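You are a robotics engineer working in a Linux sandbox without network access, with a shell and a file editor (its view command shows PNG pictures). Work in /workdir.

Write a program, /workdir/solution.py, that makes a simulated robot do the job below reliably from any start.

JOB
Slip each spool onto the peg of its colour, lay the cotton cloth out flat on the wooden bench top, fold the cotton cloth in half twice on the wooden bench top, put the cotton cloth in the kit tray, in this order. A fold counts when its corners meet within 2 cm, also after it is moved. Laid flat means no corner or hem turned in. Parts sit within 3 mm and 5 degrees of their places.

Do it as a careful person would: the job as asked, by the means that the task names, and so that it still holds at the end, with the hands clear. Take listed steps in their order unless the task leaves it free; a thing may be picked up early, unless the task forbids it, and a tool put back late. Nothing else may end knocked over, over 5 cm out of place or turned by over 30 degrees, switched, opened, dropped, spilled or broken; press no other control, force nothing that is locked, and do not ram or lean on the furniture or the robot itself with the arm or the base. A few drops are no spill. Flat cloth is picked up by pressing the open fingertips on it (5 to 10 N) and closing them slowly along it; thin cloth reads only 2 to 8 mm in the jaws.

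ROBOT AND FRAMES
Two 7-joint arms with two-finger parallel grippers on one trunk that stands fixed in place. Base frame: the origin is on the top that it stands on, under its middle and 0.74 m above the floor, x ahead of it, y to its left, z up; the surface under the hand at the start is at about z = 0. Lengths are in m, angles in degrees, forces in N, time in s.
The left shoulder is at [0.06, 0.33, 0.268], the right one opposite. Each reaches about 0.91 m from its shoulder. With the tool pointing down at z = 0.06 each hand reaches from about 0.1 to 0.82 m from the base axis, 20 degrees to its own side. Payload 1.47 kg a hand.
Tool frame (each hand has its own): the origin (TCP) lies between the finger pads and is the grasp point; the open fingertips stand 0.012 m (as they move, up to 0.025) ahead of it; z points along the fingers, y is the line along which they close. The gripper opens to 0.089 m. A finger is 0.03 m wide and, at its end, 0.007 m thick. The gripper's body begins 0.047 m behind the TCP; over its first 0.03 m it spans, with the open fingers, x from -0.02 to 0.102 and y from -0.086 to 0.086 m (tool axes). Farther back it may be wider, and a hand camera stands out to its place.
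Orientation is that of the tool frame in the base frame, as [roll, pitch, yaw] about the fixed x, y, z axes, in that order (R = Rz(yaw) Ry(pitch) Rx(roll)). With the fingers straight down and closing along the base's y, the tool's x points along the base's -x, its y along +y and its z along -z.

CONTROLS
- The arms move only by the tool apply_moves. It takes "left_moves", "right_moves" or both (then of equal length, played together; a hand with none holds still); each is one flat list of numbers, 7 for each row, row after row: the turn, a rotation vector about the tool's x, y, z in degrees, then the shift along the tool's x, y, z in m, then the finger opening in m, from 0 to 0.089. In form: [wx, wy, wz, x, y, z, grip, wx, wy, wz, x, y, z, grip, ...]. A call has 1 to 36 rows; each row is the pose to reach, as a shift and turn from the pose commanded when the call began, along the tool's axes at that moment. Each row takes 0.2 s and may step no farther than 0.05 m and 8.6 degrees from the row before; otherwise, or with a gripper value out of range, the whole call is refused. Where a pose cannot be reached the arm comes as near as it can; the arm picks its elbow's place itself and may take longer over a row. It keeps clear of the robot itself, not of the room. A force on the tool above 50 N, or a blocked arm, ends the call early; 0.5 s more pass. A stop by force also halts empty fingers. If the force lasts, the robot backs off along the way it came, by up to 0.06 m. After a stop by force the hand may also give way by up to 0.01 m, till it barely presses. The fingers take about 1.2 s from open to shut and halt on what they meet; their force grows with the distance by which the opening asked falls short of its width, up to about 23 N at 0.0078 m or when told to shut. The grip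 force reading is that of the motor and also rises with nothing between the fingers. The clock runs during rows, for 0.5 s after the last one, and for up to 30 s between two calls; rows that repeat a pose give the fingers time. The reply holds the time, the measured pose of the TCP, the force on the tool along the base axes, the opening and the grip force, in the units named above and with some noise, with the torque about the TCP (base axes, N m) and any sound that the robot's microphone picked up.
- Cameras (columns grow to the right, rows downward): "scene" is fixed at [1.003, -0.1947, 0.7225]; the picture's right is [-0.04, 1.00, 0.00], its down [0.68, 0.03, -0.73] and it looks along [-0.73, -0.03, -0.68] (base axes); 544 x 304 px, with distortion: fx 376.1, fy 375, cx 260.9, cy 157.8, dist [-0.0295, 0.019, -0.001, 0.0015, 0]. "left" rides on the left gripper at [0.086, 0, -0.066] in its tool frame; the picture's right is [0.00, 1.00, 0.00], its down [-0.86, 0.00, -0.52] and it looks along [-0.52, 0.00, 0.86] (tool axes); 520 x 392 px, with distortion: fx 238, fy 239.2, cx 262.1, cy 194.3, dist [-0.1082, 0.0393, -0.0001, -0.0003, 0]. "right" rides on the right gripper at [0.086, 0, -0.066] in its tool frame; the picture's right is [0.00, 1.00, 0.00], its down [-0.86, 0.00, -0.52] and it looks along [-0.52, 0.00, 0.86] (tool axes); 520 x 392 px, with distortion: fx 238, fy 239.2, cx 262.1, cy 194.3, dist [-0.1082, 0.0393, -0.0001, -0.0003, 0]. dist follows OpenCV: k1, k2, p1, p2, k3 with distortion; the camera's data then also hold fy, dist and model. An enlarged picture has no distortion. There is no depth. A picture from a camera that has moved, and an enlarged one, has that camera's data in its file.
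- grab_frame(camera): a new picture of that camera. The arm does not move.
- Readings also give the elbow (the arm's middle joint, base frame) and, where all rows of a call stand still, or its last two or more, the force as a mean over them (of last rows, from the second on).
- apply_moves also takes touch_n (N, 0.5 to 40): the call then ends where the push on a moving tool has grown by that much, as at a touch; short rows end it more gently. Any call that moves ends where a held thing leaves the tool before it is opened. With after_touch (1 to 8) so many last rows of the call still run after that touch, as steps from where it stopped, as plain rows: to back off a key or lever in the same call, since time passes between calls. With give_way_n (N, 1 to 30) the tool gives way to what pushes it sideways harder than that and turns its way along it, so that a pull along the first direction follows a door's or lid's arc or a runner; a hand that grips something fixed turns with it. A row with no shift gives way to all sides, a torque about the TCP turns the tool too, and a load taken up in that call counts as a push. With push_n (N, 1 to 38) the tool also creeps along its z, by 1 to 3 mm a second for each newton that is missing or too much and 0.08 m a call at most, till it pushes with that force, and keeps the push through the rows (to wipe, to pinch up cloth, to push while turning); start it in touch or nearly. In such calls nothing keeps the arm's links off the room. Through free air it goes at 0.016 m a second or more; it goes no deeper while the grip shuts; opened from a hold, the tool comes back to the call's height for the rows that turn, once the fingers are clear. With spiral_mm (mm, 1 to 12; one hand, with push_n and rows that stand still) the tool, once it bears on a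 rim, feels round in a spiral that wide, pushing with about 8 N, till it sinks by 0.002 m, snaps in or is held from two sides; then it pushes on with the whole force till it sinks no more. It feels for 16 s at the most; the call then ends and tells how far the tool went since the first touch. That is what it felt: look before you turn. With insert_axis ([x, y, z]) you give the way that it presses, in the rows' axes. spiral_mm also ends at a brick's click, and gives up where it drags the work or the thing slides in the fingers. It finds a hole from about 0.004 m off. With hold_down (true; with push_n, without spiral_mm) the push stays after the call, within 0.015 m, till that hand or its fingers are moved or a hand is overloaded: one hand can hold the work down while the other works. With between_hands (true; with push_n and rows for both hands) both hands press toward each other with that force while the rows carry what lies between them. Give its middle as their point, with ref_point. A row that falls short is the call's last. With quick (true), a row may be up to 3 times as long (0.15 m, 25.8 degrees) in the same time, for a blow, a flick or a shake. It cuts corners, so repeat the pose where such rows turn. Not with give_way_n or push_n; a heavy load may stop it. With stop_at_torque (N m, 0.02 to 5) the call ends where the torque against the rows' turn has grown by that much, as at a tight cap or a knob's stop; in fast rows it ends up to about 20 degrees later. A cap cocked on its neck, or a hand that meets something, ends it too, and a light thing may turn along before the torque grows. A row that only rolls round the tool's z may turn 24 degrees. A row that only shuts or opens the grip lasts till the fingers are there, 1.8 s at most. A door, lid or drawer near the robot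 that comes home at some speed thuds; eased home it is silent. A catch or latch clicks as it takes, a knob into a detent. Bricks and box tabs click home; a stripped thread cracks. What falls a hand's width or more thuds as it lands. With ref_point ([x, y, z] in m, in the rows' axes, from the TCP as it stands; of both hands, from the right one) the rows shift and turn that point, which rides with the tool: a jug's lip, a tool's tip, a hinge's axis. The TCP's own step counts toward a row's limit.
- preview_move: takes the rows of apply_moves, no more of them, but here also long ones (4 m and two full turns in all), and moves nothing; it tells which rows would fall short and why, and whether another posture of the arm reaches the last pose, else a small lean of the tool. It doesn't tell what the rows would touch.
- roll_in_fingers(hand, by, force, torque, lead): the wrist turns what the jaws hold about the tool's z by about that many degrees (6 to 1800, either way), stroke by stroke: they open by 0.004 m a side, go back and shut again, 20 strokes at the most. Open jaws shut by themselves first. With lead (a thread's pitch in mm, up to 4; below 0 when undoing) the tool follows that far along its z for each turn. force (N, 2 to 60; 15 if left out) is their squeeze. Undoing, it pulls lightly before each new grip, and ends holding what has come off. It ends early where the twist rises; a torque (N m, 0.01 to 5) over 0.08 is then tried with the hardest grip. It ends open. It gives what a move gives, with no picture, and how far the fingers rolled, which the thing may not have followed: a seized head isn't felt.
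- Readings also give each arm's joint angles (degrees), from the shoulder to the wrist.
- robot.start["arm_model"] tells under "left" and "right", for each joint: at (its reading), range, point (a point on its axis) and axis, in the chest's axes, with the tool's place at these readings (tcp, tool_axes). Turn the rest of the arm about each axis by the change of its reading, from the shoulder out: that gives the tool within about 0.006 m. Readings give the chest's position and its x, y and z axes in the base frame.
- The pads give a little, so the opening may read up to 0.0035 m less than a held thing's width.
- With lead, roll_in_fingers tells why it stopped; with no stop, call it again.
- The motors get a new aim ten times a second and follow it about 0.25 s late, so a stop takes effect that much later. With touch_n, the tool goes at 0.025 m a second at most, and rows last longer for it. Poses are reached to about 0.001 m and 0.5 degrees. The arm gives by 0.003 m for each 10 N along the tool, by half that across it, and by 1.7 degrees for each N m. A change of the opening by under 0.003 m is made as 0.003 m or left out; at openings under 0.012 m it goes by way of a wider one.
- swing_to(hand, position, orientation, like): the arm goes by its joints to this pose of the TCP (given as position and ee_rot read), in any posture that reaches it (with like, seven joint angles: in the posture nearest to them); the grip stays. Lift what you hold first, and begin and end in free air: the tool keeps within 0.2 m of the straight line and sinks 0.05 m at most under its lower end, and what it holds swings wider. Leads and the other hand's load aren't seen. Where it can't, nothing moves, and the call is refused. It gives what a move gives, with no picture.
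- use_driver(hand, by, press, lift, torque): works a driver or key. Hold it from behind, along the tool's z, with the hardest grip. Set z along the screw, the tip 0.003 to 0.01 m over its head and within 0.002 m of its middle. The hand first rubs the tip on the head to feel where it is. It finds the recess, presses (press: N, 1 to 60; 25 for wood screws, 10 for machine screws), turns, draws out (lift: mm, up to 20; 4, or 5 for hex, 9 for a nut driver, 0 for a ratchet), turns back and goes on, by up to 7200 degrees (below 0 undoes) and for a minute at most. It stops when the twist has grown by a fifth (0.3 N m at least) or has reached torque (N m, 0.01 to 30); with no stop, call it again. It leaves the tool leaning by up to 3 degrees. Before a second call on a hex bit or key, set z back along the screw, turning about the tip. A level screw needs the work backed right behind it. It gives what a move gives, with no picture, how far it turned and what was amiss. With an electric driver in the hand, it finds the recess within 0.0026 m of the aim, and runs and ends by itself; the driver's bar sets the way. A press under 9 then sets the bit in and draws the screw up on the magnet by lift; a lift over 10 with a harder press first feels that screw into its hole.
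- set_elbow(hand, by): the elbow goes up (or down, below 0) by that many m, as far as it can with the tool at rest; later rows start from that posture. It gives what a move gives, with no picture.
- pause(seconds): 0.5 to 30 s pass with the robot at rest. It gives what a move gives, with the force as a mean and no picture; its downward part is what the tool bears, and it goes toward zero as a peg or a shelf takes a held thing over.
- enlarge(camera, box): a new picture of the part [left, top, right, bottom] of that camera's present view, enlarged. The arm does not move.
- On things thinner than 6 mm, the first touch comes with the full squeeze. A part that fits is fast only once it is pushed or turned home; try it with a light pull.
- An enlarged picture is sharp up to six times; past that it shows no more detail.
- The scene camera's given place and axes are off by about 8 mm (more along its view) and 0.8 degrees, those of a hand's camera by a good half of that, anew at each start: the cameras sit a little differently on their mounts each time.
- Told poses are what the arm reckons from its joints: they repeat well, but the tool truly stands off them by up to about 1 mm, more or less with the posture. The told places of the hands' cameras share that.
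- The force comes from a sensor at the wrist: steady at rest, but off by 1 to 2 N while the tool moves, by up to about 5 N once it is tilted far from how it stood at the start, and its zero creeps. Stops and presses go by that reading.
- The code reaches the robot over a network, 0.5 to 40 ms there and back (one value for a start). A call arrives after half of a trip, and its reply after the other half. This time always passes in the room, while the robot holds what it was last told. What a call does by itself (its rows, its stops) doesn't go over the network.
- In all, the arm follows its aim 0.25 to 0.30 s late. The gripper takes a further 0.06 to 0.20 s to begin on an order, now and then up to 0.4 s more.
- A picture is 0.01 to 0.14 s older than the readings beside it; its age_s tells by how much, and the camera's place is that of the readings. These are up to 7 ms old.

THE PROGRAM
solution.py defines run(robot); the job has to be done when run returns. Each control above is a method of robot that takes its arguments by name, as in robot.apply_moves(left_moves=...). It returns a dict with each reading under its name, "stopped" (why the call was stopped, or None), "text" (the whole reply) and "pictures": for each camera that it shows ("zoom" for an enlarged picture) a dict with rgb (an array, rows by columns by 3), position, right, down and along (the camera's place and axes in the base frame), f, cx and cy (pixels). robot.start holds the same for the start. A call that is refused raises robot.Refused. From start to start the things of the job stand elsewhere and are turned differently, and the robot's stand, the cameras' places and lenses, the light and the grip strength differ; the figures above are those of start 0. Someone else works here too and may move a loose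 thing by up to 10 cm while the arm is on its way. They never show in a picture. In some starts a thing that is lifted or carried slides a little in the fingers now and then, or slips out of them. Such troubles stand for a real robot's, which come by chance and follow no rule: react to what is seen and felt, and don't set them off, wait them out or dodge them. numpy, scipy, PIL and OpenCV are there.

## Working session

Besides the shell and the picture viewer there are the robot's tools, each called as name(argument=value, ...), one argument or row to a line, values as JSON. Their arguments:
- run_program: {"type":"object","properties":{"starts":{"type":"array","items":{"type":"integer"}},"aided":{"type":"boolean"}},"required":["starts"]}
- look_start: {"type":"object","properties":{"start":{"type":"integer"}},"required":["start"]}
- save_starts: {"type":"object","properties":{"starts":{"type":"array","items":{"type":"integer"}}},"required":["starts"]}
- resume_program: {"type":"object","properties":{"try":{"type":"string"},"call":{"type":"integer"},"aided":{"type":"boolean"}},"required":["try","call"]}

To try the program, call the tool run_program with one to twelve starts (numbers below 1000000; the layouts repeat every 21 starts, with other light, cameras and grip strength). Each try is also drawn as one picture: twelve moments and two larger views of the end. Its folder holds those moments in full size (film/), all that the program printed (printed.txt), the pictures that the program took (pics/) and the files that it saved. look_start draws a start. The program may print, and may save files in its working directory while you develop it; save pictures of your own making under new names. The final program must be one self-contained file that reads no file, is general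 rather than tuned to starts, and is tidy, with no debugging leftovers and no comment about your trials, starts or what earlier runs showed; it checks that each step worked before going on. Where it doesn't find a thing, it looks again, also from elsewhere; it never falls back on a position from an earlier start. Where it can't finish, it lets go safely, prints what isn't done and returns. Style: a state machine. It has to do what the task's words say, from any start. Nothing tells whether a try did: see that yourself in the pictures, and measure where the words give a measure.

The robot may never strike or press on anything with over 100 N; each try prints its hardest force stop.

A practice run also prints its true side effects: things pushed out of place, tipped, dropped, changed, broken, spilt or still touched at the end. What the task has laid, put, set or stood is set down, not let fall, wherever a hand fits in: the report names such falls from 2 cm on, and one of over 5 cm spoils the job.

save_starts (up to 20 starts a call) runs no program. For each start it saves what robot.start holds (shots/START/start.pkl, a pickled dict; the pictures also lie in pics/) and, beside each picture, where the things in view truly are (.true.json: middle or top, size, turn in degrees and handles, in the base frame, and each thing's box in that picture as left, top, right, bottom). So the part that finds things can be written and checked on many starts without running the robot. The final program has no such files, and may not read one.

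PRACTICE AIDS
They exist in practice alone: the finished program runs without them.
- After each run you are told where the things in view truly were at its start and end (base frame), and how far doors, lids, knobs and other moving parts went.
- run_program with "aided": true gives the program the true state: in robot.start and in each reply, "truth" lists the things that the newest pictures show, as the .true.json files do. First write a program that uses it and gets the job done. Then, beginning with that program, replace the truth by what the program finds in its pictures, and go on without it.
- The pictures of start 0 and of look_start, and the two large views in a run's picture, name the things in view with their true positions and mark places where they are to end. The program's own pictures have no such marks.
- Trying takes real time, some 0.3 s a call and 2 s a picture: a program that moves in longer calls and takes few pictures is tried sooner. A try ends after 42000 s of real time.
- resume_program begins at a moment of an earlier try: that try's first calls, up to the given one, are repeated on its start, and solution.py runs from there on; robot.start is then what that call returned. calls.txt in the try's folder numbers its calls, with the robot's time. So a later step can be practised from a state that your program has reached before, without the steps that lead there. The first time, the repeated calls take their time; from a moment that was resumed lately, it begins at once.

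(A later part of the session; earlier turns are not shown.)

```bash
cd /workdir; grep -E "^(SEEN|TROUBLE|LAY_BY|HANG|DRAW |CLAMP|FIRST|TRUE inspect)" runs/057_start195/log.txt | cut -c1-230 | head -150
```

```text
SEEN inspect0 area 0.234 cut 0 None -> spread
TRUE inspect0 call 74 [[204, -465, 1], [276, -387, 1], [287, -361, 3], [178, -259, 1]] open 0.24 top 0.082 spread [106, 208]
HANG 0.126 span 321 max 0.195
LAY_BY (True, 0, [([309, -319], '#1:1.4'), ([197, -426], '#1:1.4')], [419, -105])
SEEN inspect0 area 0.422 cut 0 None -> spread
TRUE inspect0 call 92 [[544, -243, 24], [373, -103, 1], [530, 29, 5], [281, -137, 1]] open 0.44 top 0.032 spread [205, 299]
HANG 0.306 span 267 max 0.312
LAY_BY (True, 180, [([312, -122], '#0:2.4'), ([511, -259], '#0:2.4')], [419, -75])
SEEN inspect0 area 0.627 cut 0 ('corners', [[523, -191], [511, 78], [232, 95], [230, -184]], 'sides', [293, 269, 280, 279], 'gaps', [10, 7, 8, 0]) -> spread
TRUE inspect0 call 111 [[488, -227, 1], [245, -148, 18], [233, 89, 1], [473, 61, 2]] open 0.64 top 0.035 spread [242, 406]
HANG 0.294 span 248 max 0.306
LAY_BY (True, 0, [([245, 61], '#0:2.7'), ([494, 44], '#0:2.7')], [419, -75])
SEEN inspect0 area 0.796 cut 0 ('corners', [[535, -209], [542, 68], [198, 49], [235, -296]], 'sides', [312, 277, 345, 347], 'gaps', [1, 13, 21, 9]) -> spread
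TRUE inspect0 call 130 [[221, -289, 2], [221, 28, 1], [541, 56, 1], [520, -165, 26]] open 0.81 top 0.027 spread [317, 471]
HANG 0.246 span 314 max 0.279
LAY_BY (True, 0, [([520, -191], '#0:2.3'), ([246, -258], '#0:2.3')], [419, -75])
SEEN inspect0 area 0.803 cut 0 ('corners', [[534, -245], [532, 98], [283, 164], [206, -182]], 'sides', [334, 343, 258, 355], 'gaps', [4, 9, 10, 21]) -> spread
TRUE inspect0 call 148 [[526, -256, 1], [230, -164, 1], [291, 161, 1], [494, 80, 3]] open 0.82 top 0.022 spread [310, 479]
HANG 0.303 span 300 max 0.309
LAY_BY (True, 180, [([315, 138], '#0:2.2'), ([257, -156], '#0:2.2')], [419, -75])
SEEN inspect0 area 0.679 cut 0 ('corners', [[573, -266], [576, 85], [333, 80], [323, -267]], 'sides', [250, 351, 243, 347], 'gaps', [1, 3, 7, 9]) -> haul
TRUE inspect0 call 167 [[329, -264, 1], [596, -247, -88], [589, 85, -105], [340, 83, 1]] open 0.71 top 0.012 spread [282, 448]
SEEN inspect0 area 0.982 cut 0 ('corners', [[551, -265], [554, 89], [199, 82], [200, -266]], 'sides', [351, 354, 355, 348], 'gaps', [15, 4, 3, 5]) -> spread
TRUE inspect0 call 181 [[201, -265, 1], [538, -247, 17], [553, 90, 3], [200, 83, 1]] open 0.98 top 0.017 spread [338, 500]
HANG 0.306 span 338 max 0.312
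LAY_BY (True, 0, [([531, -229], '#0:1.5'), ([216, -234], '#0:1.5')], [419, -75])
SEEN inspect0 area 0.79 cut 0 ('corners', [[574, -246], [575, 101], [292, 115], [290, -239]], 'sides', [284, 347, 283, 355], 'gaps', [2, 0, 4, 4]) -> haul
TRUE inspect0 call 199 [[579, -245, -69], [583, 82, -56], [293, 113, 3], [291, -239, 1]] open 0.83 top 0.006 spread [298, 464]
SEEN inspect0 area 0.988 cut 0 ('corners', [[555, -247], [558, 103], [202, 114], [201, -240]], 'sides', [354, 350, 356, 354], 'gaps', [4, 14, 2, 3]) -> spread
TRUE inspect0 call 213 [[556, -245, 1], [545, 89, 11], [201, 113, 1], [200, -240, 1]] open 1.0 top 0.011 spread [345, 504]
HANG 0.303 span 325 max 0.306
LAY_BY (True, 0, [([217, 83], '#0:1.2'), ([538, 67], '#0:1.2')], [419, -75])
SEEN inspect0 area 0.796 cut 0 ('corners', [[574, -254], [575, 98], [291, 99], [288, -254]], 'sides', [286, 351, 284, 354], 'gaps', [2, 2, 5, 5]) -> haul
TRUE inspect0 call 231 [[290, -255, 1], [587, -240, -52], [586, 95, -66], [294, 101, 1]] open 0.82 top 0.007 spread [302, 463]
SEEN inspect0 area 0.992 cut 0 ('corners', [[553, -254], [554, 98], [198, 100], [198, -254]], 'sides', [355, 352, 356, 354], 'gaps', [15, 5, 3, 3]) -> spread
TRUE inspect0 call 245 [[198, -256, 1], [536, -239, 10], [552, 97, 3], [200, 101, 1]] open 0.99 top 0.011 spread [339, 500]
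HANG 0.294 span 333 max 0.303
LAY_BY (True, 0, [([533, -217], '#0:1.3'), ([213, -223], '#0:1.3')], [419, -75])
SEEN inspect0 area 0.794 cut 0 ('corners', [[574, -245], [574, 107], [290, 110], [291, -244]], 'sides', [284, 352, 284, 354], 'gaps', [2, 1, 5, 3]) -> haul
TRUE inspect0 call 259 [[579, -241, -69], [586, 92, -57], [293, 108, 2], [290, -243, 1]] open 0.82 top 0.006 spread [299, 457]
SEEN inspect0 area 0.988 cut 0 ('corners', [[555, -246], [557, 106], [201, 109], [201, -242]], 'sides', [353, 352, 356, 352], 'gaps', [6, 15, 3, 1]) -> spread
TRUE inspect0 call 271 [[553, -242, 1], [541, 92, 11], [200, 108, 2], [200, -244, 1]] open 0.98 top 0.011 spread [341, 497]
HANG 0.303 span 325 max 0.306
LAY_BY (True, 0, [([216, 78], '#0:1.4'), ([536, 70], '#0:1.4')], [419, -75])
SEEN inspect0 area 0.79 cut 0 ('corners', [[574, -247], [575, 102], [290, 103], [292, -250]], 'sides', [282, 350, 284, 353], 'gaps', [2, 1, 4, 5]) -> haul
TRUE inspect0 call 289 [[295, -250, 1], [590, -233, -53], [584, 100, -67], [293, 104, 1]] open 0.83 top 0.006 spread [300, 459]
SEEN inspect0 area 0.992 cut 0 ('corners', [[561, -246], [555, 107], [200, 103], [207, -251]], 'sides', [354, 353, 355, 353], 'gaps', [15, 6, 2, 3]) -> spread
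TRUE inspect0 call 303 [[206, -250, 1], [543, -232, 10], [553, 105, 2], [201, 105, 1]] open 1.0 top 0.01 spread [338, 496]
HANG 0.3 span 331 max 0.309
LAY_BY (True, 0, [([539, -210], '#0:1.4'), ([222, -219], '#0:1.4')], [419, -75])
SEEN inspect0 area 0.794 cut 0 ('corners', [[574, -245], [575, 107], [290, 107], [292, -246]], 'sides', [283, 352, 285, 353], 'gaps', [1, 1, 4, 3]) -> haul
TRUE inspect0 call 321 [[581, -240, -68], [587, 92, -57], [292, 106, 1], [290, -246, 1]] open 0.82 top 0.006 spread [301, 456]
SEEN inspect0 area 0.989 cut 0 ('corners', [[554, -247], [556, 105], [200, 107], [200, -245]], 'sides', [353, 352, 356, 352], 'gaps', [6, 15, 2, 2]) -> spread
TRUE inspect0 call 335 [[553, -244, 1], [541, 90, 12], [201, 107, 1], [199, -246, 1]] open 0.98 top 0.012 spread [341, 497]
HANG 0.3 span 324 max 0.303
LAY_BY (True, 0, [([215, 76], '#0:1.3'), ([535, 69], '#0:1.3')], [419, -75])
SEEN inspect0 area 0.777 cut 0 ('corners', [[578, -257], [577, 96], [290, 83], [309, -269]], 'sides', [269, 353, 287, 353], 'gaps', [4, 1, 3, 6]) -> haul
TRUE inspect0 call 353 [[313, -269, 1], [592, -236, -68], [585, 97, -66], [293, 84, 1]] open 0.82 top 0.006 spread [300, 461]
SEEN inspect0 area 0.99 cut 0 ('corners', [[550, -273], [556, 79], [202, 86], [195, -268]], 'sides', [355, 352, 354, 353], 'gaps', [16, 4, 2, 5]) -> spread
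TRUE inspect0 call 367 [[198, -269, 1], [533, -257, 12], [556, 78, 2], [202, 86, 1]] open 1.0 top 0.012 spread [336, 499]
HANG 0.303 span 345 max 0.309
LAY_BY (True, 0, [([530, -236], '#0:1.5'), ([212, -236], '#0:1.5')], [419, -75])
SEEN inspect0 area 0.792 cut 0 ('corners', [[573, -250], [579, 101], [296, 111], [290, -244]], 'sides', [283, 352, 283, 355], 'gaps', [1, 3, 4, 3]) -> haul
TRUE inspect0 call 385 [[582, -251, -68], [587, 81, -60], [298, 109, 1], [290, -245, 1]] open 0.82 top 0.006 spread [300, 464]
SEEN inspect0 area 0.992 cut 0 ('corners', [[557, -248], [557, 104], [201, 109], [202, -244]], 'sides', [355, 352, 356, 353], 'gaps', [4, 15, 2, 2]) -> spread
TRUE inspect0 call 400 [[557, -247, 1], [541, 88, 12], [201, 109, 1], [201, -245, 1]] open 0.99 top 0.012 spread [341, 503]
HANG 0.3 span 329 max 0.303
LAY_BY (True, 0, [([215, 78], '#0:1.3'), ([536, 68], '#0:1.3')], [419, -75])
SEEN inspect0 area 0.774 cut 0 ('corners', [[577, -255], [578, 95], [293, 86], [308, -268]], 'sides', [270, 350, 285, 354], 'gaps', [2, 2, 4, 4]) -> haul
TRUE inspect0 call 418 [[309, -269, 1], [589, -235, -67], [588, 95, -68], [296, 87, 1]] open 0.82 top 0.007 spread [300, 464]
SEEN inspect0 area 0.992 cut 0 ('corners', [[552, -267], [556, 84], [201, 87], [197, -268]], 'sides', [355, 351, 356, 355], 'gaps', [15, 5, 2, 3]) -> spread
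TRUE inspect0 call 432 [[197, -269, 1], [534, -253, 12], [556, 83, 1], [201, 88, 1]] open 0.98 top 0.012 spread [338, 503]
HANG 0.303 span 344 max 0.309
LAY_BY (True, 0, [([532, -230], '#0:1.4'), ([212, -237], '#0:1.4')], [419, -75])
SEEN inspect0 area 0.793 cut 0 ('corners', [[573, -249], [579, 102], [296, 113], [290, -243]], 'sides', [283, 352, 283, 356], 'gaps', [2, 3, 5, 3]) -> haul
TRUE inspect0 call 450 [[580, -249, -69], [587, 82, -60], [298, 111, 1], [290, -243, 1]] open 0.82 top 0.006 spread [298, 463]
SEEN inspect0 area 0.992 cut 0 ('corners', [[557, -245], [555, 107], [200, 111], [202, -243]], 'sides', [355, 352, 355, 354], 'gaps', [4, 15, 2, 2]) -> spread
TRUE inspect0 call 464 [[557, -244, 1], [540, 90, 12], [200, 111, 1], [201, -244, 1]] open 0.99 top 0.012 spread [341, 503]
HANG 0.3 span 323 max 0.303
LAY_BY (True, 0, [([215, 80], '#0:1.3'), ([534, 71], '#0:1.3')], [419, -75])
SEEN inspect0 area 0.773 cut 0 ('corners', [[577, -255], [578, 97], [292, 82], [311, -271]], 'sides', [266, 352, 286, 354], 'gaps', [3, 2, 3, 3]) -> haul
TRUE inspect0 call 482 [[311, -272, 1], [591, -235, -68], [586, 97, -67], [293, 83, 1]] open 0.82 top 0.006 spread [301, 465]
SEEN inspect0 area 0.99 cut 0 ('corners', [[551, -272], [556, 80], [202, 85], [196, -269]], 'sides', [355, 352, 354, 354], 'gaps', [15, 5, 2, 2]) -> spread
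TRUE inspect0 call 496 [[195, -271, 1], [533, -257, 12], [555, 79, 2], [202, 85, 1]] open 1.0 top 0.012 spread [338, 502]
HANG 0.294 span 344 max 0.297
LAY_BY (True, 0, [([531, -235], '#0:1.4'), ([212, -238], '#0:1.4')], [419, -75])
SEEN inspect0 area 0.791 cut 0 ('corners', [[573, -248], [580, 103], [297, 113], [290, -241]], 'sides', [283, 351, 283, 354], 'gaps', [1, 3, 5, 3]) -> haul
TRUE inspect0 call 514 [[578, -248, -69], [589, 81, -61], [300, 112, 1], [290, -241, 1]] open 0.83 top 0.006 spread [297, 460]
SEEN inspect0 area 0.988 cut 0 ('corners', [[556, -242], [553, 109], [200, 112], [201, -242]], 'sides', [355, 350, 354, 354], 'gaps', [2, 15, 3, 3]) -> spread
TRUE inspect0 call 529 [[557, -242, 1], [539, 91, 11], [200, 112, 2], [200, -242, 1]] open 1.0 top 0.011 spread [340, 503]
HANG 0.3 span 322 max 0.306
LAY_BY (True, 0, [([215, 81], '#0:1.4'), ([533, 72], '#0:1.4')], [419, -75])
SEEN inspect0 area 0.797 cut 0 ('corners', [[574, -255], [575, 96], [291, 100], [288, -255]], 'sides', [286, 350, 284, 355], 'gaps', [1, 1, 4, 4]) -> haul
TRUE inspect0 call 547 [[290, -256, 1], [588, -242, -51], [586, 95, -68], [293, 100, 1]] open 0.82 top 0.007 spread [303, 464]
SEEN inspect0 area 0.992 cut 0 ('corners', [[554, -254], [555, 97], [199, 100], [199, -253]], 'sides', [355, 351, 355, 354], 'gaps', [14, 4, 3, 2]) -> spread
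TRUE inspect0 call 561 [[199, -256, 1], [536, -240, 11], [554, 97, 2], [200, 101, 1]] open 0.98 top 0.011 spread [338, 501]
HANG 0.297 span 334 max 0.303
LAY_BY (True, 0, [([534, -218], '#0:1.3'), ([214, -223], '#0:1.3')], [419, -75])
SEEN inspect0 area 0.795 cut 0 ('corners', [[574, -244], [575, 107], [290, 109], [290, -245]], 'sides', [284, 351, 284, 354], 'gaps', [1, 1, 4, 3]) -> haul
TRUE inspect0 call 579 [[580, -240, -68], [588, 91, -57], [292, 108, 2], [290, -246, 1]] open 0.82 top 0.005 spread [302, 457]
SEEN inspect0 area 0.988 cut 0 ('corners', [[555, -245], [556, 106], [201, 108], [200, -244]], 'sides', [355, 351, 355, 352], 'gaps', [6, 14, 1, 2]) -> spread
TRUE inspect0 call 594 [[553, -243, 1], [541, 91, 11], [200, 109, 1], [199, -245, 1]] open 0.98 top 0.011 spread [342, 499]
HANG 0.303 span 324 max 0.306
LAY_BY (True, 0, [([215, 78], '#0:1.2'), ([536, 70], '#0:1.2')], [419, -75])
SEEN inspect0 area 0.794 cut 0 ('corners', [[574, -252], [575, 99], [291, 104], [290, -251]], 'sides', [283, 351, 284, 355], 'gaps', [2, 1, 4, 6]) -> haul
TRUE inspect0 call 612 [[293, -250, 1], [590, -237, -49], [586, 95, -66], [293, 104, 1]] open 0.84 top 0.006 spread [301, 458]
SEEN inspect0 area 0.992 cut 0 ('corners', [[559, -248], [555, 103], [199, 103], [205, -253]], 'sides', [354, 351, 356, 356], 'gaps', [17, 6, 3, 5]) -> spread
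TRUE inspect0 call 626 [[205, -252, 1], [539, -232, 12], [553, 102, 2], [200, 103, 1]] open 1.0 top 0.012 spread [335, 496]
HANG 0.297 span 333 max 0.306
LAY_BY (True, 0, [([538, -211], '#0:1.6'), ([221, -221], '#0:1.6')], [419, -75])
SEEN inspect0 area 0.796 cut 0 ('corners', [[573, -245], [576, 107], [292, 110], [290, -245]], 'sides', [284, 352, 284, 355], 'gaps', [1, 2, 6, 4]) -> haul
TRUE inspect0 call 644 [[580, -243, -69], [589, 89, -57], [295, 108, 1], [289, -244, 1]] open 0.82 top 0.006 spread [300, 458]
SEEN inspect0 area 0.993 cut 0 ('corners', [[556, -245], [556, 107], [200, 110], [200, -244]], 'sides', [356, 352, 356, 354], 'gaps', [6, 15, 2, 3]) -> spread
TRUE inspect0 call 658 [[554, -242, 1], [539, 91, 11], [200, 109, 1], [199, -245, 1]] open 0.98 top 0.011 spread [340, 499]
HANG 0.3 span 325 max 0.303
LAY_BY (True, 0, [([215, 78], '#0:1.4'), ([535, 71], '#0:1.4')], [419, -75])
SEEN inspect0 area 0.777 cut 0 ('corners', [[577, -255], [577, 98], [291, 86], [309, -268]], 'sides', [269, 352, 286, 355], 'gaps', [4, 2, 4, 5]) -> haul
TRUE inspect0 call 676 [[312, -268, 1], [590, -232, -67], [586, 99, -68], [294, 87, 1]] open 0.82 top 0.006 spread [300, 463]
SEEN inspect0 area 0.992 cut 0 ('corners', [[550, -269], [557, 82], [201, 89], [196, -266]], 'sides', [355, 351, 356, 355], 'gaps', [16, 4, 2, 4]) -> spread
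TRUE inspect0 call 691 [[197, -267, 1], [532, -253, 11], [556, 82, 1], [201, 89, 1]] open 0.99 top 0.011 spread [336, 501]
HANG 0.3 span 343 max 0.306
LAY_BY (True, 0, [([530, -232], '#0:1.5'), ([212, -235], '#0:1.5')], [419, -75])
SEEN inspect0 area 0.789 cut 0 ('corners', [[573, -249], [579, 102], [298, 112], [291, -243]], 'sides', [283, 350, 281, 355], 'gaps', [1, 3, 3, 3]) -> haul
TRUE inspect0 call 709 [[582, -250, -69], [585, 83, -61], [299, 112, 1], [290, -243, 1]] open 0.82 top 0.006 spread [300, 465]
SEEN inspect0 area 0.992 cut 0 ('corners', [[556, -245], [556, 106], [201, 112], [201, -242]], 'sides', [355, 351, 355, 354], 'gaps', [4, 14, 2, 2]) -> spread
TRUE inspect0 call 724 [[556, -244, 1], [541, 92, 10], [201, 111, 1], [201, -244, 1]] open 0.99 top 0.01 spread [341, 502]
HANG 0.3 span 325 max 0.303
LAY_BY (True, 0, [([215, 81], '#0:1.2'), ([536, 70], '#0:1.2')], [419, -75])
SEEN inspect0 area 0.793 cut 0 ('corners', [[576, -253], [574, 98], [290, 98], [294, -258]], 'sides', [282, 350, 284, 356], 'gaps', [1, 1, 3, 4]) -> haul
TRUE inspect0 call 742 [[294, -258, 1], [587, -239, -54], [585, 95, -67], [292, 98, 1]] open 0.82 top 0.006 spread [301, 463]
SEEN inspect0 area 0.993 cut 0 ('corners', [[555, -255], [556, 96], [200, 98], [200, -256]], 'sides', [355, 351, 355, 355], 'gaps', [15, 5, 3, 2]) -> spread
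TRUE inspect0 call 756 [[200, -258, 1], [538, -242, 10], [555, 94, 2], [201, 99, 1]] open 0.98 top 0.01 spread [338, 500]
HANG 0.302 span 343 max 0.309
LAY_BY (True, 0, [([535, -219], '#0:1.3'), ([215, -226], '#0:1.3')], [419, -75])
SEEN inspect0 area 0.794 cut 0 ('corners', [[573, -248], [575, 102], [291, 106], [289, -248]], 'sides', [284, 350, 284, 354], 'gaps', [1, 1, 5, 3]) -> haul
TRUE inspect0 call 770 [[579, -245, -69], [585, 86, -58], [293, 105, 1], [289, -249, 1]] open 0.83 top 0.006 spread [299, 457]
SEEN inspect0 area 0.99 cut 0 ('corners', [[554, -248], [555, 103], [200, 105], [200, -247]], 'sides', [355, 352, 355, 353], 'gaps', [4, 15, 2, 2]) -> spread
TRUE inspect0 call 782 [[554, -246, 1], [540, 88, 10], [200, 105, 1], [199, -249, 1]] open 0.99 top 0.01 spread [341, 499]
HANG 0.3 span 324 max 0.306
LAY_BY (True, 0, [([215, 74], '#0:1.3'), ([535, 67], '#0:1.3')], [419, -75])
SEEN inspect0 area 0.79 cut 0 ('corners', [[577, -253], [576, 98], [291, 98], [298, -258]], 'sides', [279, 351, 285, 356], 'gaps', [3, 1, 3, 5]) -> haul
TRUE inspect0 call 800 [[299, -258, 1], [591, -238, -55], [585, 94, -66], [292, 98, 1]] open 0.82 top 0.006 spread [301, 458]
SEEN inspect0 area 0.989 cut 0 ('corners', [[552, -259], [556, 92], [201, 99], [199, -256]], 'sides', [353, 351, 355, 355], 'gaps', [15, 6, 2, 3]) -> spread
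TRUE inspect0 call 815 [[199, -257, 1], [535, -245, 10], [554, 89, 3], [201, 99, 1]] open 0.98 top 0.01 spread [336, 496]
HANG 0.303 span 344 max 0.312
LAY_BY (True, 0, [([532, -223], '#0:1.4'), ([215, -225], '#0:1.4')], [419, -75])
SEEN inspect0 area 0.796 cut 0 ('corners', [[574, -250], [574, 102], [289, 103], [291, -250]], 'sides', [284, 352, 285, 353], 'gaps', [2, 2, 7, 2]) -> haul
TRUE inspect0 call 833 [[579, -247, -68], [583, 87, -57], [293, 101, 2], [290, -251, 1]] open 0.84 top 0.006 spread [297, 456]
SEEN inspect0 area 0.99 cut 0 ('corners', [[557, -248], [554, 103], [199, 103], [201, -249]], 'sides', [355, 352, 355, 353], 'gaps', [6, 15, 3, 2]) -> spread
TRUE inspect0 call 847 [[555, -246, 1], [539, 89, 10], [200, 102, 2], [200, -251, 1]] open 1.0 top 0.01 spread [339, 497]
```

```bash
cd /workdir; sed -n '/STATE spread/,$p' runs/057_start199/log.txt | cut -c1-250 | head -75
```

```text
STATE spread t 107.6 real 149
CHOICES stale 0 [(2.2, [318, -414], [175, -296]), (1.8, [160, -426], [337, -402]), (1.2, [318, -414], [312, -341]), (1.2, [160, -426], [337, -402])]
  [75] t=110.6 r swing p=[0.3758, -0.4286, 0.1599] o=[77, -8, 17] F=[-0.2, -0.4, 0.1] w=0.0889 gf=0.0 j=[-25, -10, 0, 139, 13, 67, 71]  
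  [76] t=113.8 l swing p=[0.1835, -0.3559, 0.1606] o=[-167, -11, -5] F=[0.2, -0.8, 0.1] w=0.0889 gf=0.0 j=[75, 51, 2, 54, 11, 74, 86]  
  [77] t=115.5 l p=[0.1706, -0.2983, 0.1] o=[-167, -12, -3] F=[0.2, -0.4, 0.3] w=0.0497 gf=0.1 j=[75, 40, 2, 82, 12, 59, 83]  
  [77] t=115.5 r p=[0.3181, -0.4099, 0.0998] o=[77, 2, 12] F=[0.1, -0.1, 0.2] w=0.0499 gf=0.0 j=[-24, -25, 0, 164, 17, 45, 66]  
  [78] t=117.4 l p=[0.1711, -0.2966, 0.0323] o=[-167, -12, -3] F=[-0.1, -0.6, 0.1] w=0.0497 gf=0.0 j=[74, 46, 3, 84, 13, 52, 82]  
  [78] t=117.4 r p=[0.3171, -0.4109, 0.0334] o=[77, 3, 12] F=[0.1, 0.2, 0.3] w=0.0499 gf=0.0 j=[-20, -10, -2, 167, 25, 28, 58]  
  [79] t=121.0 l p=[0.17, -0.2999, 0.0283] o=[-167, -12, -3] F=[0.7, -2.0, 7.1] w=0.0021 gf=27.6 j=[75, 47, 3, 83, 13, 51, 82] push_n=7 
  [79] t=121.0 r p=[0.3181, -0.4096, 0.0271] o=[76, 3, 11] F=[-3.4, -1.1, 7.1] w=0.0021 gf=27.8 j=[-19, -9, -2, 167, 27, 26, 58] push_n=7 
  [80] t=121.9 l p=[0.1695, -0.2966, 0.0366] o=[-167, -12, -2] F=[0.2, -0.6, 0.0] w=0.0021 gf=27.8 j=[74, 46, 3, 83, 13, 52, 82]  
  [80] t=121.9 r p=[0.3185, -0.4097, 0.0391] o=[77, 3, 12] F=[0.1, -0.2, 0.1] w=0.0021 gf=27.5 j=[-20, -12, -2, 167, 24, 29, 60]  
PINCH ({'left': ([167, -298], 193, [-12.0, -3.0]), 'right': ([319, -406], 437, [3.0, 12.0])}, [(0.0021, 27.8), (0.0021, 27.5)])
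  [81] t=123.4 l p=[0.1811, -0.2843, 0.1297] o=[-174, -9, -2] F=[0.2, -0.7, 0.3] w=0.0021 gf=28.1 j=[74, 36, 3, 84, 9, 61, 78]  
  [81] t=123.4 r p=[0.3233, -0.3993, 0.1568] o=[79, -3, 8] F=[0.1, -0.1, -0.2] w=0.0021 gf=27.8 j=[-23, -30, 4, 156, 10, 60, 76]  
LAY_BY failed (None, 0, [([175, -296], '#0:2.2'), ([318, -414], '#0:2.2')], 'arms(22, 1)12')
TROUBLE the arm fell short ['spread:2097', 'spread:1575', '<genexpr>:1575', 'g:2249', 'lay_by:1629', '_carry4:2295', '_carry3:2286', '_carry2:2276', 'carry:1446', 'go:353'] arms(22, 1)12
TRUE trouble call 81 [[163, -466, 6], [244, -453, 17], [317, -413, 113], [195, -283, 108]] open 0.27 top 0.148 spread [127, 212]
spread: the arm fell short
  [82] t=125.7 l p=[0.3634, -0.0929, 0.0787] o=[-174, -9, -2] F=[0.3, -0.2, 0.0] w=0.0021 gf=28.4 j=[53, 24, -2, 111, 12, 50, 49]  
  [82] t=125.7 r p=[0.5062, -0.2069, 0.0801] o=[79, -3, 8] F=[0.3, 0.2, 0.4] w=0.0021 gf=27.9 j=[-9, 13, 22, 128, 6, 41, 109]  
  [83] t=128.1 l p=[0.3634, -0.093, 0.0364] o=[-174, -9, -2] F=[-0.1, -0.7, 0.6] w=0.0021 gf=27.8 j=[53, 28, -1, 112, 13, 45, 48] touch_n=5 
  [83] t=128.1 r p=[0.5064, -0.208, 0.0361] o=[79, -3, 8] F=[0.2, 0.1, 0.7] w=0.0021 gf=27.9 j=[-8, 20, 20, 129, 3, 34, 110] touch_n=5 
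  [84] t=129.4 l p=[0.3633, -0.093, 0.0364] o=[-174, -9, -2] F=[-0.1, -0.5, 0.5] w=0.02 gf=0.0 j=[53, 28, -1, 112, 13, 45, 48]  
  [84] t=129.4 r p=[0.5064, -0.2081, 0.0361] o=[79, -3, 8] F=[0.3, -0.2, 0.2] w=0.02 gf=0.0 j=[-8, 20, 20, 129, 3, 34, 110]  
  [85] t=130.1 l p=[0.3695, -0.0909, 0.076] o=[-174, -9, -2] F=[0.2, -0.5, 0.1] w=0.02 gf=0.1 j=[52, 24, -2, 111, 12, 50, 49]  
  [86] t=131.0 r p=[0.5086, -0.214, 0.0763] o=[79, -3, 8] F=[0.4, -0.1, 0.1] w=0.02 gf=0.0 j=[-9, 14, 21, 128, 6, 40, 108]  
  [87] t=131.8 l p=[0.3698, -0.0914, 0.1196] o=[-174, -9, -2] F=[-0.3, -0.6, 0.2] w=0.02 gf=0.0 j=[52, 20, -2, 109, 11, 56, 50]  
  [88] t=132.5 r p=[0.5082, -0.2132, 0.1195] o=[79, -3, 8] F=[-0.3, 0.1, -0.2] w=0.02 gf=0.1 j=[-10, 9, 21, 126, 7, 47, 108]  
STATE inspect t 132.5 real 217
  [89] t=133.4 r p=[0.5086, -0.2133, 0.1608] o=[79, -3, 8] F=[0.2, 0.4, 0.1] w=0.02 gf=0.1 j=[-10, 5, 21, 124, 8, 54, 108]  
  [90] t=134.1 l p=[0.37, -0.0912, 0.1599] o=[-174, -9, -2] F=[0.1, -0.3, -0.1] w=0.02 gf=0.1 j=[52, 17, -2, 106, 10, 62, 51]  
  [91] t=136.2 l swing p=[0.4778, 0.3671, 0.2699] o=[-175, 0, 0] F=[-0.3, -0.5, 0.3] w=0.02 gf=0.1 j=[-5, -11, 0, 122, 0, 69, 0]  
  [92] t=139.0 r swing p=[0.3113, -0.3703, 0.4634] o=[171, 0, 0] F=[0.0, 0.0, 0.1] w=0.02 gf=0.0 j=[-9, -36, 0, 109, 0, 107, 0]  
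  [93] t=140.2 l p=[0.4787, 0.3667, 0.2698] o=[-175, 0, 0] F=[0.0, -0.7, 0.7] w=0.0884 gf=0.0 j=[-4, -11, 0, 122, 0, 69, 0]  
  [93] t=140.2 r p=[0.3116, -0.3698, 0.4635] o=[171, 0, 0] F=[0.2, -0.1, 0.0] w=0.0889 gf=0.1 j=[-9, -36, 0, 109, 0, 106, 0]  
  [95] t=141.9 r swing p=[0.3624, -0.2117, 0.4517] o=[-159, 8, 3] F=[-0.3, 0.1, -0.2] w=0.0889 gf=0.1 j=[20, -31, 1, 111, 0, 92, 0]  
SEEN inspect0 area 0.56 cut 0 ('corners', [[543, -219], [476, -3], [167, -200], [327, -383]], 'sides', [271, 226, 366, 243], 'gaps', [8, 44, 12, 20]) -> spread
TRUE inspect0 call 97 [[170, -187, 1], [362, -357, 1], [535, -223, 1], [371, -92, 14]] open 0.58 top 0.038 spread [219, 367]
STATE spread t 141.9 real 226
CHOICES stale 0 [(1.7, [207, -186], [346, -329]), (1.5, [325, -56], [201, -207]), (1.3, [498, -218], [335, -51]), (0.8, [492, -114], [201, -207])]
  [98] t=144.3 r swing p=[0.2006, -0.2068, 0.1593] o=[-151, -23, -16] F=[0.3, 0.0, 0.1] w=0.0889 gf=0.0 j=[38, -27, 1, 153, 2, 82, 9]  
  [99] t=146.7 l swing p=[0.3255, -0.0552, 0.1603] o=[73, -7, -23] F=[-0.1, -0.8, 0.1] w=0.0884 gf=0.0 j=[43, -2, 6, 136, 34, 38, -84]  
  [100] t=147.6 l p=[0.3251, -0.0545, 0.1012] o=[73, -7, -23] F=[0.2, -1.8, 0.5] w=0.0504 gf=0.0 j=[43, 5, 7, 138, 41, 29, -91]  
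  [100] t=147.6 r p=[0.2014, -0.2066, 0.1008] o=[-151, -19, -12] F=[0.3, 0.1, -0.4] w=0.0499 gf=0.1 j=[37, -26, 2, 162, 3, 66, 8]  
  [101] t=148.8 l p=[0.3264, -0.0554, 0.0333] o=[74, -7, -23] F=[0.4, -0.7, 0.0] w=0.0504 gf=0.1 j=[48, 16, 5, 136, 55, 22, -105]  
  [101] t=148.8 r p=[0.1986, -0.2088, 0.0331] o=[-151, -10, -6] F=[0.3, -0.7, 0.2] w=0.0499 gf=0.0 j=[38, -24, 2, 176, 5, 39, 7]  
  [102] t=151.2 l p=[0.3262, -0.059, 0.0285] o=[73, -7, -23] F=[0.1, -0.8, -0.3] w=0.0 gf=20.4 j=[48, 18, 5, 135, 55, 22, -105] push_n=7 STOP stopped in row 6 (left hand): the held thing left the tool; the commanded pose is now the measured one
  [102] t=151.2 r p=[0.1991, -0.2078, 0.0285] o=[-151, -10, -5] F=[-0.1, -0.4, 1.1] w=0.0029 gf=5.4 j=[38, -22, 2, 176, 5, 37, 6] push_n=7 STOP stopped in row 6 (left hand): the held thing left the tool; the commanded pose is now the measured one
  [103] t=152.2 l p=[0.3258, -0.0584, 0.0428] o=[73, -7, -23] F=[0.1, -0.9, -0.4] w=0.0 gf=22.7 j=[48, 15, 4, 136, 53, 23, -102]  
  [103] t=152.2 r p=[0.1988, -0.2076, 0.0423] o=[-151, -10, -5] F=[0.3, 0.1, -0.1] w=0.0029 gf=4.5 j=[38, -27, 2, 176, 5, 42, 7]  
  [104] t=153.9 l p=[0.3236, -0.0511, 0.0551] o=[73, -7, -23] F=[0.5, -0.7, 0.1] w=0.0556 gf=0.0 j=[48, 12, 4, 138, 51, 24, -101]  
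  [105] t=154.9 l p=[0.3235, -0.0514, 0.0328] o=[73, -7, -23] F=[-0.3, -0.9, 0.6] w=0.0556 gf=0.0 j=[47, 16, 6, 137, 55, 22, -106]  
  [106] t=157.2 l p=[0.3234, -0.0552, 0.0291] o=[73, -7, -23] F=[0.5, -0.8, 0.1] w=0.0073 gf=2.0 j=[47, 17, 6, 136, 56, 21, -106] push_n=7 STOP stopped in row 6 (left hand): the held thing left the tool; the commanded pose is now the measured one
  [107] t=160.3 l p=[0.3234, -0.0539, 0.0283] o=[73, -7, -23] F=[-0.4, 0.2, 7.2] w=0.0 gf=20.5 j=[46, 17, 7, 136, 57, 21, -107] push_n=7 
  [108] t=161.2 l p=[0.3228, -0.0533, 0.0399] o=[73, -7, -23] F=[0.1, -1.0, -0.2] w=0.0 gf=20.9 j=[47, 15, 6, 137, 54, 22, -104]  
  [109] t=163.2 l p=[0.3203, -0.0473, 0.054] o=[73, -7, -23] F=[0.1, -0.7, -0.5] w=0.0616 gf=0.1 j=[47, 12, 5, 139, 52, 24, -102]  
  [110] t=164.1 l p=[0.3205, -0.0473, 0.0324] o=[73, -7, -23] F=[0.4, -1.0, 0.7] w=0.0616 gf=0.1 j=[46, 15, 7, 138, 55, 21, -106]  
  [111] t=167.2 l p=[0.3199, -0.0495, 0.0286] o=[73, -7, -23] F=[0.5, -1.0, 0.5] w=0.0 gf=19.4 j=[46, 16, 7, 138, 55, 21, -106] push_n=7 STOP stopped in row 6 (left hand): the held thing left the tool; the commanded pose is now the measured one
  [112] t=168.1 l p=[0.3204, -0.0495, 0.0436] o=[73, -7, -23] F=[0.0, -0.6, 0.4] w=0.0 gf=19.6 j=[46, 14, 6, 138, 52, 22, -103]  
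  [113] t=170.2 l p=[0.3182, -0.0437, 0.0518] o=[73, -7, -23] F=[-0.2, -1.2, 0.0] w=0.0681 gf=0.0 j=[46, 11, 6, 140, 52, 23, -102]  
PINCH failed ({'left': ([323, -64], 433, [-7.0, -23.0]), 'right': ([194, -211], 209, [-11.0, -6.0])}, [(0.0681, 0.0), (0.0029, 4.6)])
LAY_BY failed (None, 180, [([325, -56], '#1:1.5'), ([201, -207], '#1:1.5')], 'arms(12, 12)-37')
TROUBLE the fingers did not get hold of the cloth ['spread:2097', 'spread:1575', '<genexpr>:1575', 'g:2249', 'lay_by:1628', 'g:2249', 'pinch:1443'] arms(12, 12)-37
TRUE trouble call 113 [[183, -215, 15], [358, -354, 1], [535, -223, 1], [369, -86, 13]] open 0.57 top 0.036 spread [220, 352]
spread: the fingers did not get hold of the cloth
  [114] t=171.1 r p=[0.1989, -0.2076, 0.0362] o=[-151, -10, -5] F=[0.3, -0.2, 0.2] w=0.0029 gf=5.4 j=[38, -25, 2, 176, 5, 40, 7] touch_n=5 
  [115] t=172.4 r p=[0.1989, -0.2076, 0.0362] o=[-151, -10, -5] F=[0.3, -0.1, 0.2] w=0.0195 gf=0.1 j=[38, -25, 2, 176, 5, 40, 7]  
  [116] t=173.2 r p=[0.2056, -0.2045, 0.0753] o=[-151, -10, -5] F=[0.1, -0.2, 0.1] w=0.0195 gf=0.0 j=[37, -34, 2, 173, 4, 52, 7]  
  [117] t=174.1 l p=[0.3173, -0.0425, 0.1198] o=[73, -7, -23] F=[0.1, -0.6, 0.0] w=0.0681 gf=0.0 j=[46, 0, 4, 140, 40, 32, -89]  
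  [118] t=175.1 r p=[0.2054, -0.2047, 0.1195] o=[-151, -18, -11] F=[-0.2, -0.3, 0.2] w=0.0195 gf=0.0 j=[36, -29, 2, 161, 3, 69, 7]  
STATE inspect t 175.1 real 313
  [119] t=178.7 l p=[0.4777, 0.3674, 0.2696] o=[-175, 0, 0] F=[-0.1, -0.9, 0.3] w=0.0889 gf=0.0 j=[6, -11, -10, 122, -2, 69, 2]  
  [119] t=178.7 r p=[0.3459, -0.2095, 0.4472] o=[-157, 12, 5] F=[0.1, -0.1, 0.3] w=0.0889 gf=0.2 j=[30, -38, -4, 117, -3, 88, 3]  
SEEN inspect0 area 0.567 cut 0 ('corners', [[551, -215], [461, 0], [161, -203], [332, -374]], 'sides', [271, 233, 362, 241], 'gaps', [16, 40, 13, 19]) -> spread
```

```bash
cd /workdir; cat src/d_outline.py; cat /tmp/lays.py; cat dev/top.py
```

```text
# ---------------------------------------------------------------- finding the cloth

BLUE = (-0.35, 0.62)
SIZE = 0.355

Corner = collections.namedtuple('Corner', 'place index inward onward clean')
Corner.__doc__ = """A point of the outline, with the directions of the outline before and after it, both leading away from it."""


def fit_line(points):
    """A point and a direction; strays count little."""
    line = cv2.fitLine((points * 1000).astype(np.float32), cv2.DIST_FAIR, 1.0, 0.01, 0.01).ravel().astype(float)
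    return line[2:] / 1000, line[:2] * np.sign(line[:2] @ (points[-1] - points[0]) + 1e-12)


def crossing(first, second):
    (a, u), (b, v) = first, second
    return a + u * ((b - a) @ perp(v)) / (u @ perp(v))


def cloth_mask(chart, view):
    """Where blue cloth and its white stripes are, and where the picture shows nothing of the bench.

    Glaring wood looks white too, so what is overexposed or wider than a stripe counts as cloth only where other cloth lies around it.
    """
    rgb, inside = view.sample(chart.points, 0.003)
    rgb = blur(rgb, 0.6)
    red, blue = np.moveaxis(tint(rgb), -1, 0)
    dyed = opened((blue - red > 0.68) & (red < -0.15) & (blue > 0.35), 1)
    black = opened((rgb[..., 2] < 0.45) & ~dyed, 0.004 / chart.step)
    near = cv2.dilate(dyed.astype(np.uint8), disc(0.014 / chart.step)) > 0
    overexposed = rgb * view.wood > 246
    glare = overexposed[..., 0] | opened((blue - red > 0.2) & (rgb[..., 1] > 1.1) & ~dyed, 0.008 / chart.step)
    mask = near & ~black & ((blue - red > 0.3) & (red < -0.08) & (blue > 0.1) | overexposed[..., 2])
    mask &= closed(opened(mask & ~glare, 1), 0.018 / chart.step)
    return rgb, opened(mask, 1).astype(np.uint8), ~inside | black


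class Cloth:
    """The cloth as seen from above: its outline (anticlockwise, a point each millimetre) and the run of its stripes."""

    def __init__(self, view, centre, half):
        self.view, self.chart = view, Chart(centre, half, max(0.001, half / 350))
        rgb, mask, hidden = cloth_mask(self.chart, view)
        contours = cv2.findContours(mask, cv2.RETR_EXTERNAL, cv2.CHAIN_APPROX_NONE)[0]
        contour = max(contours, key=cv2.contourArea, default=np.zeros((1, 1, 2), np.int32))
        self.area = cv2.contourArea(contour) * self.chart.step ** 2
        if self.area < 0.001:
            raise Trouble('the cloth is not in view')
        self.mask = cv2.drawContours(np.zeros_like(mask), [contour], -1, 1, -1)
        self.centre = self.chart.points[self.mask > 0].mean(0)
        line = ndimage.gaussian_filter1d(self.chart.place(contour[::-1, 0]), 1.2, axis=0, mode='wrap')
        run = np.r_[0, np.cumsum(np.linalg.norm(np.diff(line, axis=0), axis=1))]
        self.outline = np.array([np.interp(np.arange(0, run[-1], 0.001), run, axis) for axis in line.T]).T
        hidden = cv2.dilate(np.pad(hidden[1:-1, 1:-1], 1, constant_values=True).astype(np.uint8), disc(4))
        self.cut = self.chart.read(hidden, self.outline) > 0
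        self.white = blur(np.log(rgb[..., 0] / rgb[..., 2]), 0.8)
        down, right = np.gradient(self.white)
        core = cv2.erode(self.mask, disc(0.0055 / self.chart.step))
        self.flow = np.array([down ** 2 - right ** 2, -2 * down * right, down ** 2 + right ** 2]) * core

    def along(self, first, last):
        return self.outline[np.arange(first, last, np.sign(last - first)) % len(self.outline)]

    def inner(self, inset):
        """The points of the cloth that are this far within its outline."""
        return self.chart.points[cv2.erode(self.mask, disc(inset / self.chart.step)) > 0]

    def stripes(self, centre, radius):
        """The direction of the stripes near this place, and how well they agree on it (0 to 1)."""
        near = cv2.circle(np.zeros_like(self.mask), np.round(self.chart.pixel(centre)).astype(int), int(radius / self.chart.step), 1, -1)
        flow = self.flow[:, near > 0].sum(1)
        return towards(bearing(flow) / 2), np.hypot(*flow[:2]) / (flow[2] + 1e-9)

    def corners(self):
        """The points where the outline turns. A clean one is square, with straight edges and stripes along one of them."""
        before, after = (np.roll(self.outline, k, axis=0) - self.outline for k in (20, -20))
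        angle = np.degrees(np.arctan2(after[:, 0] * before[:, 1] - after[:, 1] * before[:, 0], np.sum(after * before, axis=1))) % 360
        found = []
        for i in np.flatnonzero((angle < 140) & (angle == ndimage.minimum_filter1d(angle, 31, mode='wrap'))):
            if self.cut[np.arange(i - 25, i + 25) % len(self.cut)].any():
                continue
            arms = [self.along(i + 5 * way, i + 42 * way) for way in (-1, 1)]
            lines = [fit_line(arm) for arm in arms]
            (_, inward), (_, onward) = lines
            crooked = max(np.std((arm - point) @ perp(way)) for arm, (point, way) in zip(arms, lines))
            run, even = self.stripes(self.outline[i] + 0.022 * (inward + onward), 0.02)
            askew = min(abs(run @ inward), abs(run @ onward))
            clean = even * np.exp(-(inward @ onward / 0.35) ** 2 - (crooked / 0.002) ** 2 - (askew / 0.35) ** 2)
            place = crossing(*lines) if clean > 0.4 else self.outline[i]
            found.append(Corner(place, i, inward, onward, float(clean)))
        return found

    def hems(self):
        """Pairs of corners that may end one hem, as (worth, first, second). Stripes meet a hem squarely or run along it."""
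        count = len(self.outline)
        tangent = np.roll(self.outline, -5, axis=0) - np.roll(self.outline, 5, axis=0)
        doubled = 2 * np.arctan2(tangent[:, 1], tangent[:, 0])
        flow = [self.chart.read(blur(part, 0.005 / self.chart.step), self.outline) for part in self.flow]
        square = -(flow[0] * np.cos(doubled) + flow[1] * np.sin(doubled)) / (flow[2] + 1e-9)
        found, whole = [], SIZE * 1000
        for a, b in itertools.permutations(self.corners(), 2):
            arc = np.arange(a.index, a.index + (b.index - a.index) % count) % count
            if dist(a.place, b.place) > 0.11:
                across = np.sum(square[arc]) / whole
                length = 0.6 * np.exp(-((len(arc) - whole) / 30) ** 2) - 0.6 * max(len(arc) - 380, 0) / 100
                found.append((a.clean + b.clean + max(1.3 * across, -across) + length, a, b))
        return found

    def frame(self):
        """The four straight edges nearest to the outline: their crossings (anticlockwise), and how far the outline falls short of each."""
        box = cv2.boxPoints(cv2.minAreaRect((self.outline * 1000).astype(np.float32))) / 1000
        nearest = sorted(np.linalg.norm(self.outline - corner, axis=1).argmin() for corner in box)
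        lines = []
        for first, last in zip(nearest, nearest[1:] + [nearest[0] + len(self.outline)]):
            if last - first < 40:
                return None
            lines.append(fit_line(self.along(first + 10, last - 10)))
        if any(abs(lines[k - 1][1] @ lines[k][1]) > 0.5 for k in range(4)):
            return None
        corners = np.array([crossing(lines[k - 1], lines[k]) for k in range(4)])
        return corners, np.array([np.linalg.norm(self.outline - corner, axis=1).min() for corner in corners])

    def flawed_hems(self):
        """The hems of a nearly flat cloth, as (worth, first, second): the more of their corners is missing, the more they are worth."""
        places, gaps = self.frame() or ([], [])
        corners = []
        for k, (place, gap) in enumerate(zip(places, gaps)):
            inward, onward = unit(places[k - 1] - place), unit(places[k - 3] - place)
            corners.append(Corner(place + 0.6 * gap * unit(inward + onward), k, inward, onward, 1.0))
        return [(60 * (gaps[k - 1] + gaps[k]), corners[k - 1], corners[k]) for k in range(len(corners))]

    def rectangle(self, short, long, fault, droop=0.0):
        """The corners (anticlockwise), if the outline keeps within `fault` of a rectangle whose sides lie in these ranges.

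        An end that droops may make the sides look shorter.
        """
        frame = self.frame()
        if frame is None or self.cut.any():
            return None
        corners, gaps = frame
        sides = np.roll(corners, 1, axis=0) - corners
        lengths = np.sort(np.linalg.norm(sides, axis=1))
        fits = short[0] - droop <= lengths[0] and lengths[1] <= short[1] and long[0] - droop <= lengths[2] and lengths[3] <= long[1]
        astray = np.min([np.abs((self.outline - corner) @ perp(unit(side))) for corner, side in zip(corners, sides)], axis=0)
        return corners if fits and max(gaps.max(), astray.max()) <= fault else None


def hanging_depths(view, left, right):
    """How far down the cloth hangs at each of a row of places between these two fingertips."""
    places, step = np.linspace(left[:2], right[:2], 100), 0.003
    heights = np.arange(left[2], 0.0, -step)
    rgb = blur(view.sample(np.broadcast_to(places, (len(heights), *places.shape)), heights[:, None])[0], 1)
    red, green, blue = np.moveaxis(rgb * view.wood, -1, 0)
    dyed = closed((blue > 1.12 * red) & (blue > 1.06 * green) | (blue > 0.95 * red) & (rgb[..., 1] < 0.8), 7)
    blobs = ndimage.label(dyed)[0]
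    cloth = dyed & (blobs == np.bincount(blobs.ravel(), dyed.ravel()).argmax())
    return (cloth * (left[2] + step - heights[:, None])).max(0)


def rear_edge(view, near):
    """The x of the cloth's rear edge, a little to the left of this corner."""
    chart = Chart(near + [0.008, 0.02], [0.022, 0.012], 0.001)
    rgb = view.sample(chart.points, 0.0)[0]
    covered = (rgb[..., 2] > 1.5 * rgb[..., 0]).mean(0) > 0.4
    return chart.points[0, covered.argmax(), 0] if covered.any() else near[0]
import sys,glob,re,numpy as np
tot=[]
for run in sys.argv[1:]:
    o=[]
    for d in sorted(glob.glob(f'/workdir/runs/{run}_start*')):
        s=int(d.split('start')[1]); L=open(d+'/log.txt').read()
        if 'STATE spread' not in L: continue
        pre=L.split('STATE smooth')[0]; n=pre.count('\nHANG'); ok='STATE smooth' in L
        o.append(f"{s}({s%21}):{n}{'' if ok else '+'}"); tot.append((n,s%21 in(6,15)))
    print(run,' '.join(o))
t=np.array(tot); print('mean',t[:,0].mean().round(2),'median',np.median(t[:,0]),'n',len(t),'short bench',t[t[:,1]==1,0],'hist',np.bincount(t[:,0]))
# top.py RUN cols scale start:call ...   rectified top views (x up, y left) with true corners
from vis import *
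run,cols,sc=sys.argv[1],int(sys.argv[2]),float(sys.argv[3]); ims=[]; half=float(os.environ.get('HALF',0.23))
for a in sys.argv[4:]:
    s,k=a.split(':'); f=glob.glob(f'/workdir/runs/{run}_start{s}/k{int(k):03d}_*.pkl')[0]; v=load(f)
    c=[t for t in v.truth if 'own_corners' in t][0]; C=np.array(c['own_corners']); mid=(C[:,:2].min(0)+C[:,:2].max(0))/2 if c['lies_open']>0.7 else np.array(c['centre'][:2])
    ch=Chart(mid,half,half/230,-90); im=show(v.sample(ch.points,0.003)[0])[::-1].copy()
    for i,p in enumerate(C):
        q=ch.pixel(p[:2]); q=(int(q[0]),int(im.shape[0]-1-q[1])); cv2.circle(im,q,3,(255,0,0),-1); cv2.putText(im,f'{i} z{round(p[2]*1000)}',(q[0]-14,q[1]-6),0,0.42,(200,0,0),1)
    cv2.putText(im,f"{a} open {c['lies_open']} top {c['top_z']}",(3,13),0,0.5,(0,0,0),1); ims.append(im)
montage(ims,cols,sc)
```

```bash
cd /workdir/dev; python3 top.py 057 3 1.0 195:213 195:245 195:335 199:121 198:183 198:210
```

```text
(no output)
```

View /workdir/dev/v.png

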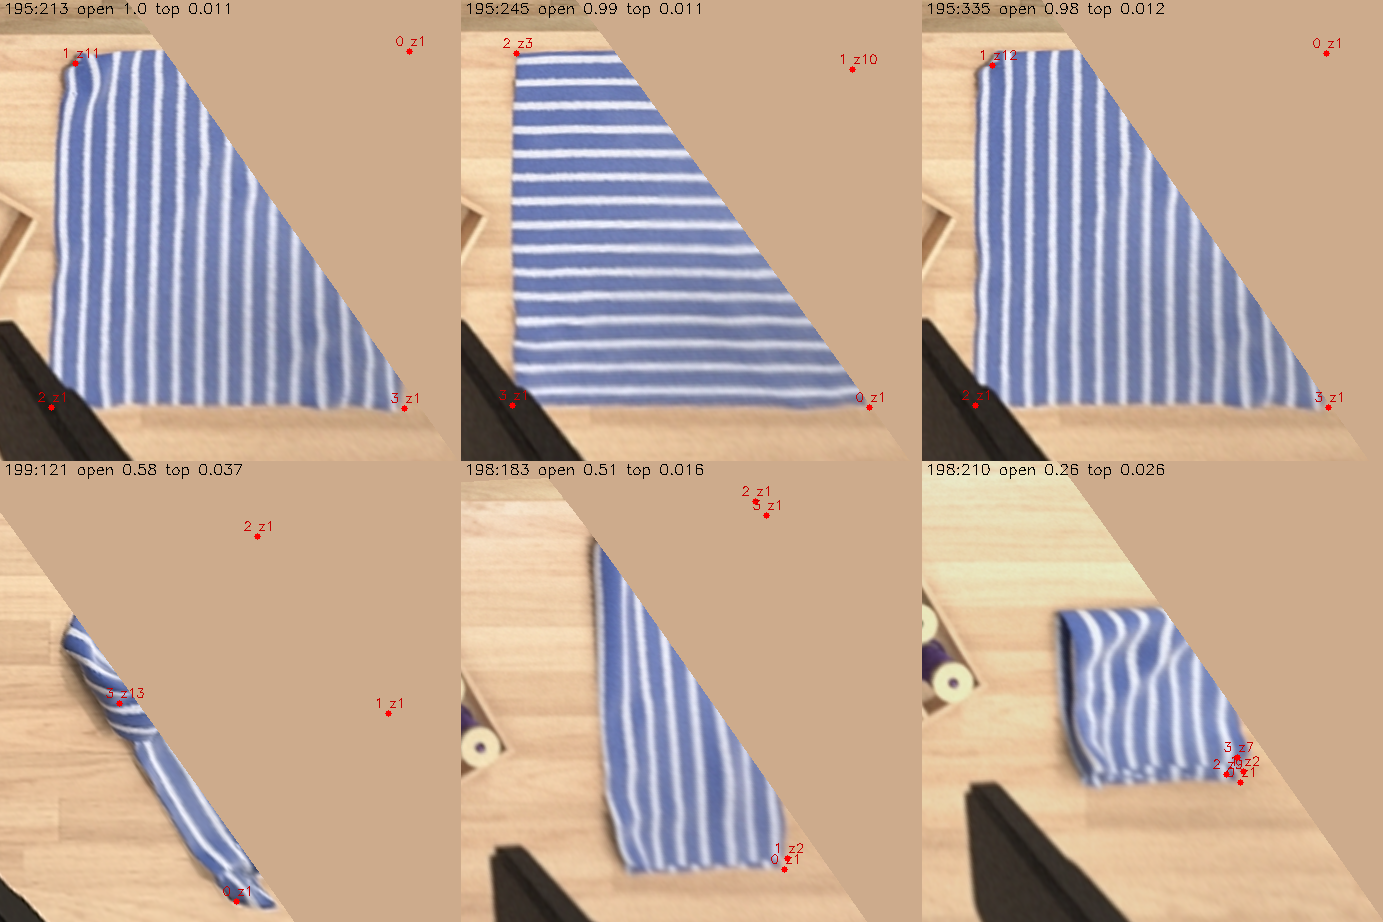

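```bash
cd /workdir/dev; ls ../runs/057_start195/k2[0-4]* ../runs/057_start198/k1[6-9]* ../runs/057_start198/k2* | xargs -n1 basename | tr '\n' ' '; python3 top.py 057 3 1.0 195:212 195:244 199:120 198:166 198:182 198:209
```

```text
k212_inspect0_right.pkl k213_inspect0_left.pkl k222_hang_scene.pkl k230_inspect0_right.pkl k231_inspect0_left.pkl k244_inspect0_right.pkl k245_inspect0_left.pkl k166_inspect0_right.pkl k167_inspect0_left.pkl k182_inspect1_right.pkl k183_inspect1_left.pkl k191_inspect1_right.pkl k192_inspect1_left.pkl k198_fold_twice_right.pkl k200_fold_twice_right.pkl k202_fold_twice_right.pkl k209_inspect2_right.pkl k210_inspect2_left.pkl k220_inspect2_right.pkl k221_inspect2_left.pkl k229_inspect2_right.pkl k230_inspect2_left.pkl k243_inspect2_left.pkl k244_inspect2_left.pkl 
```

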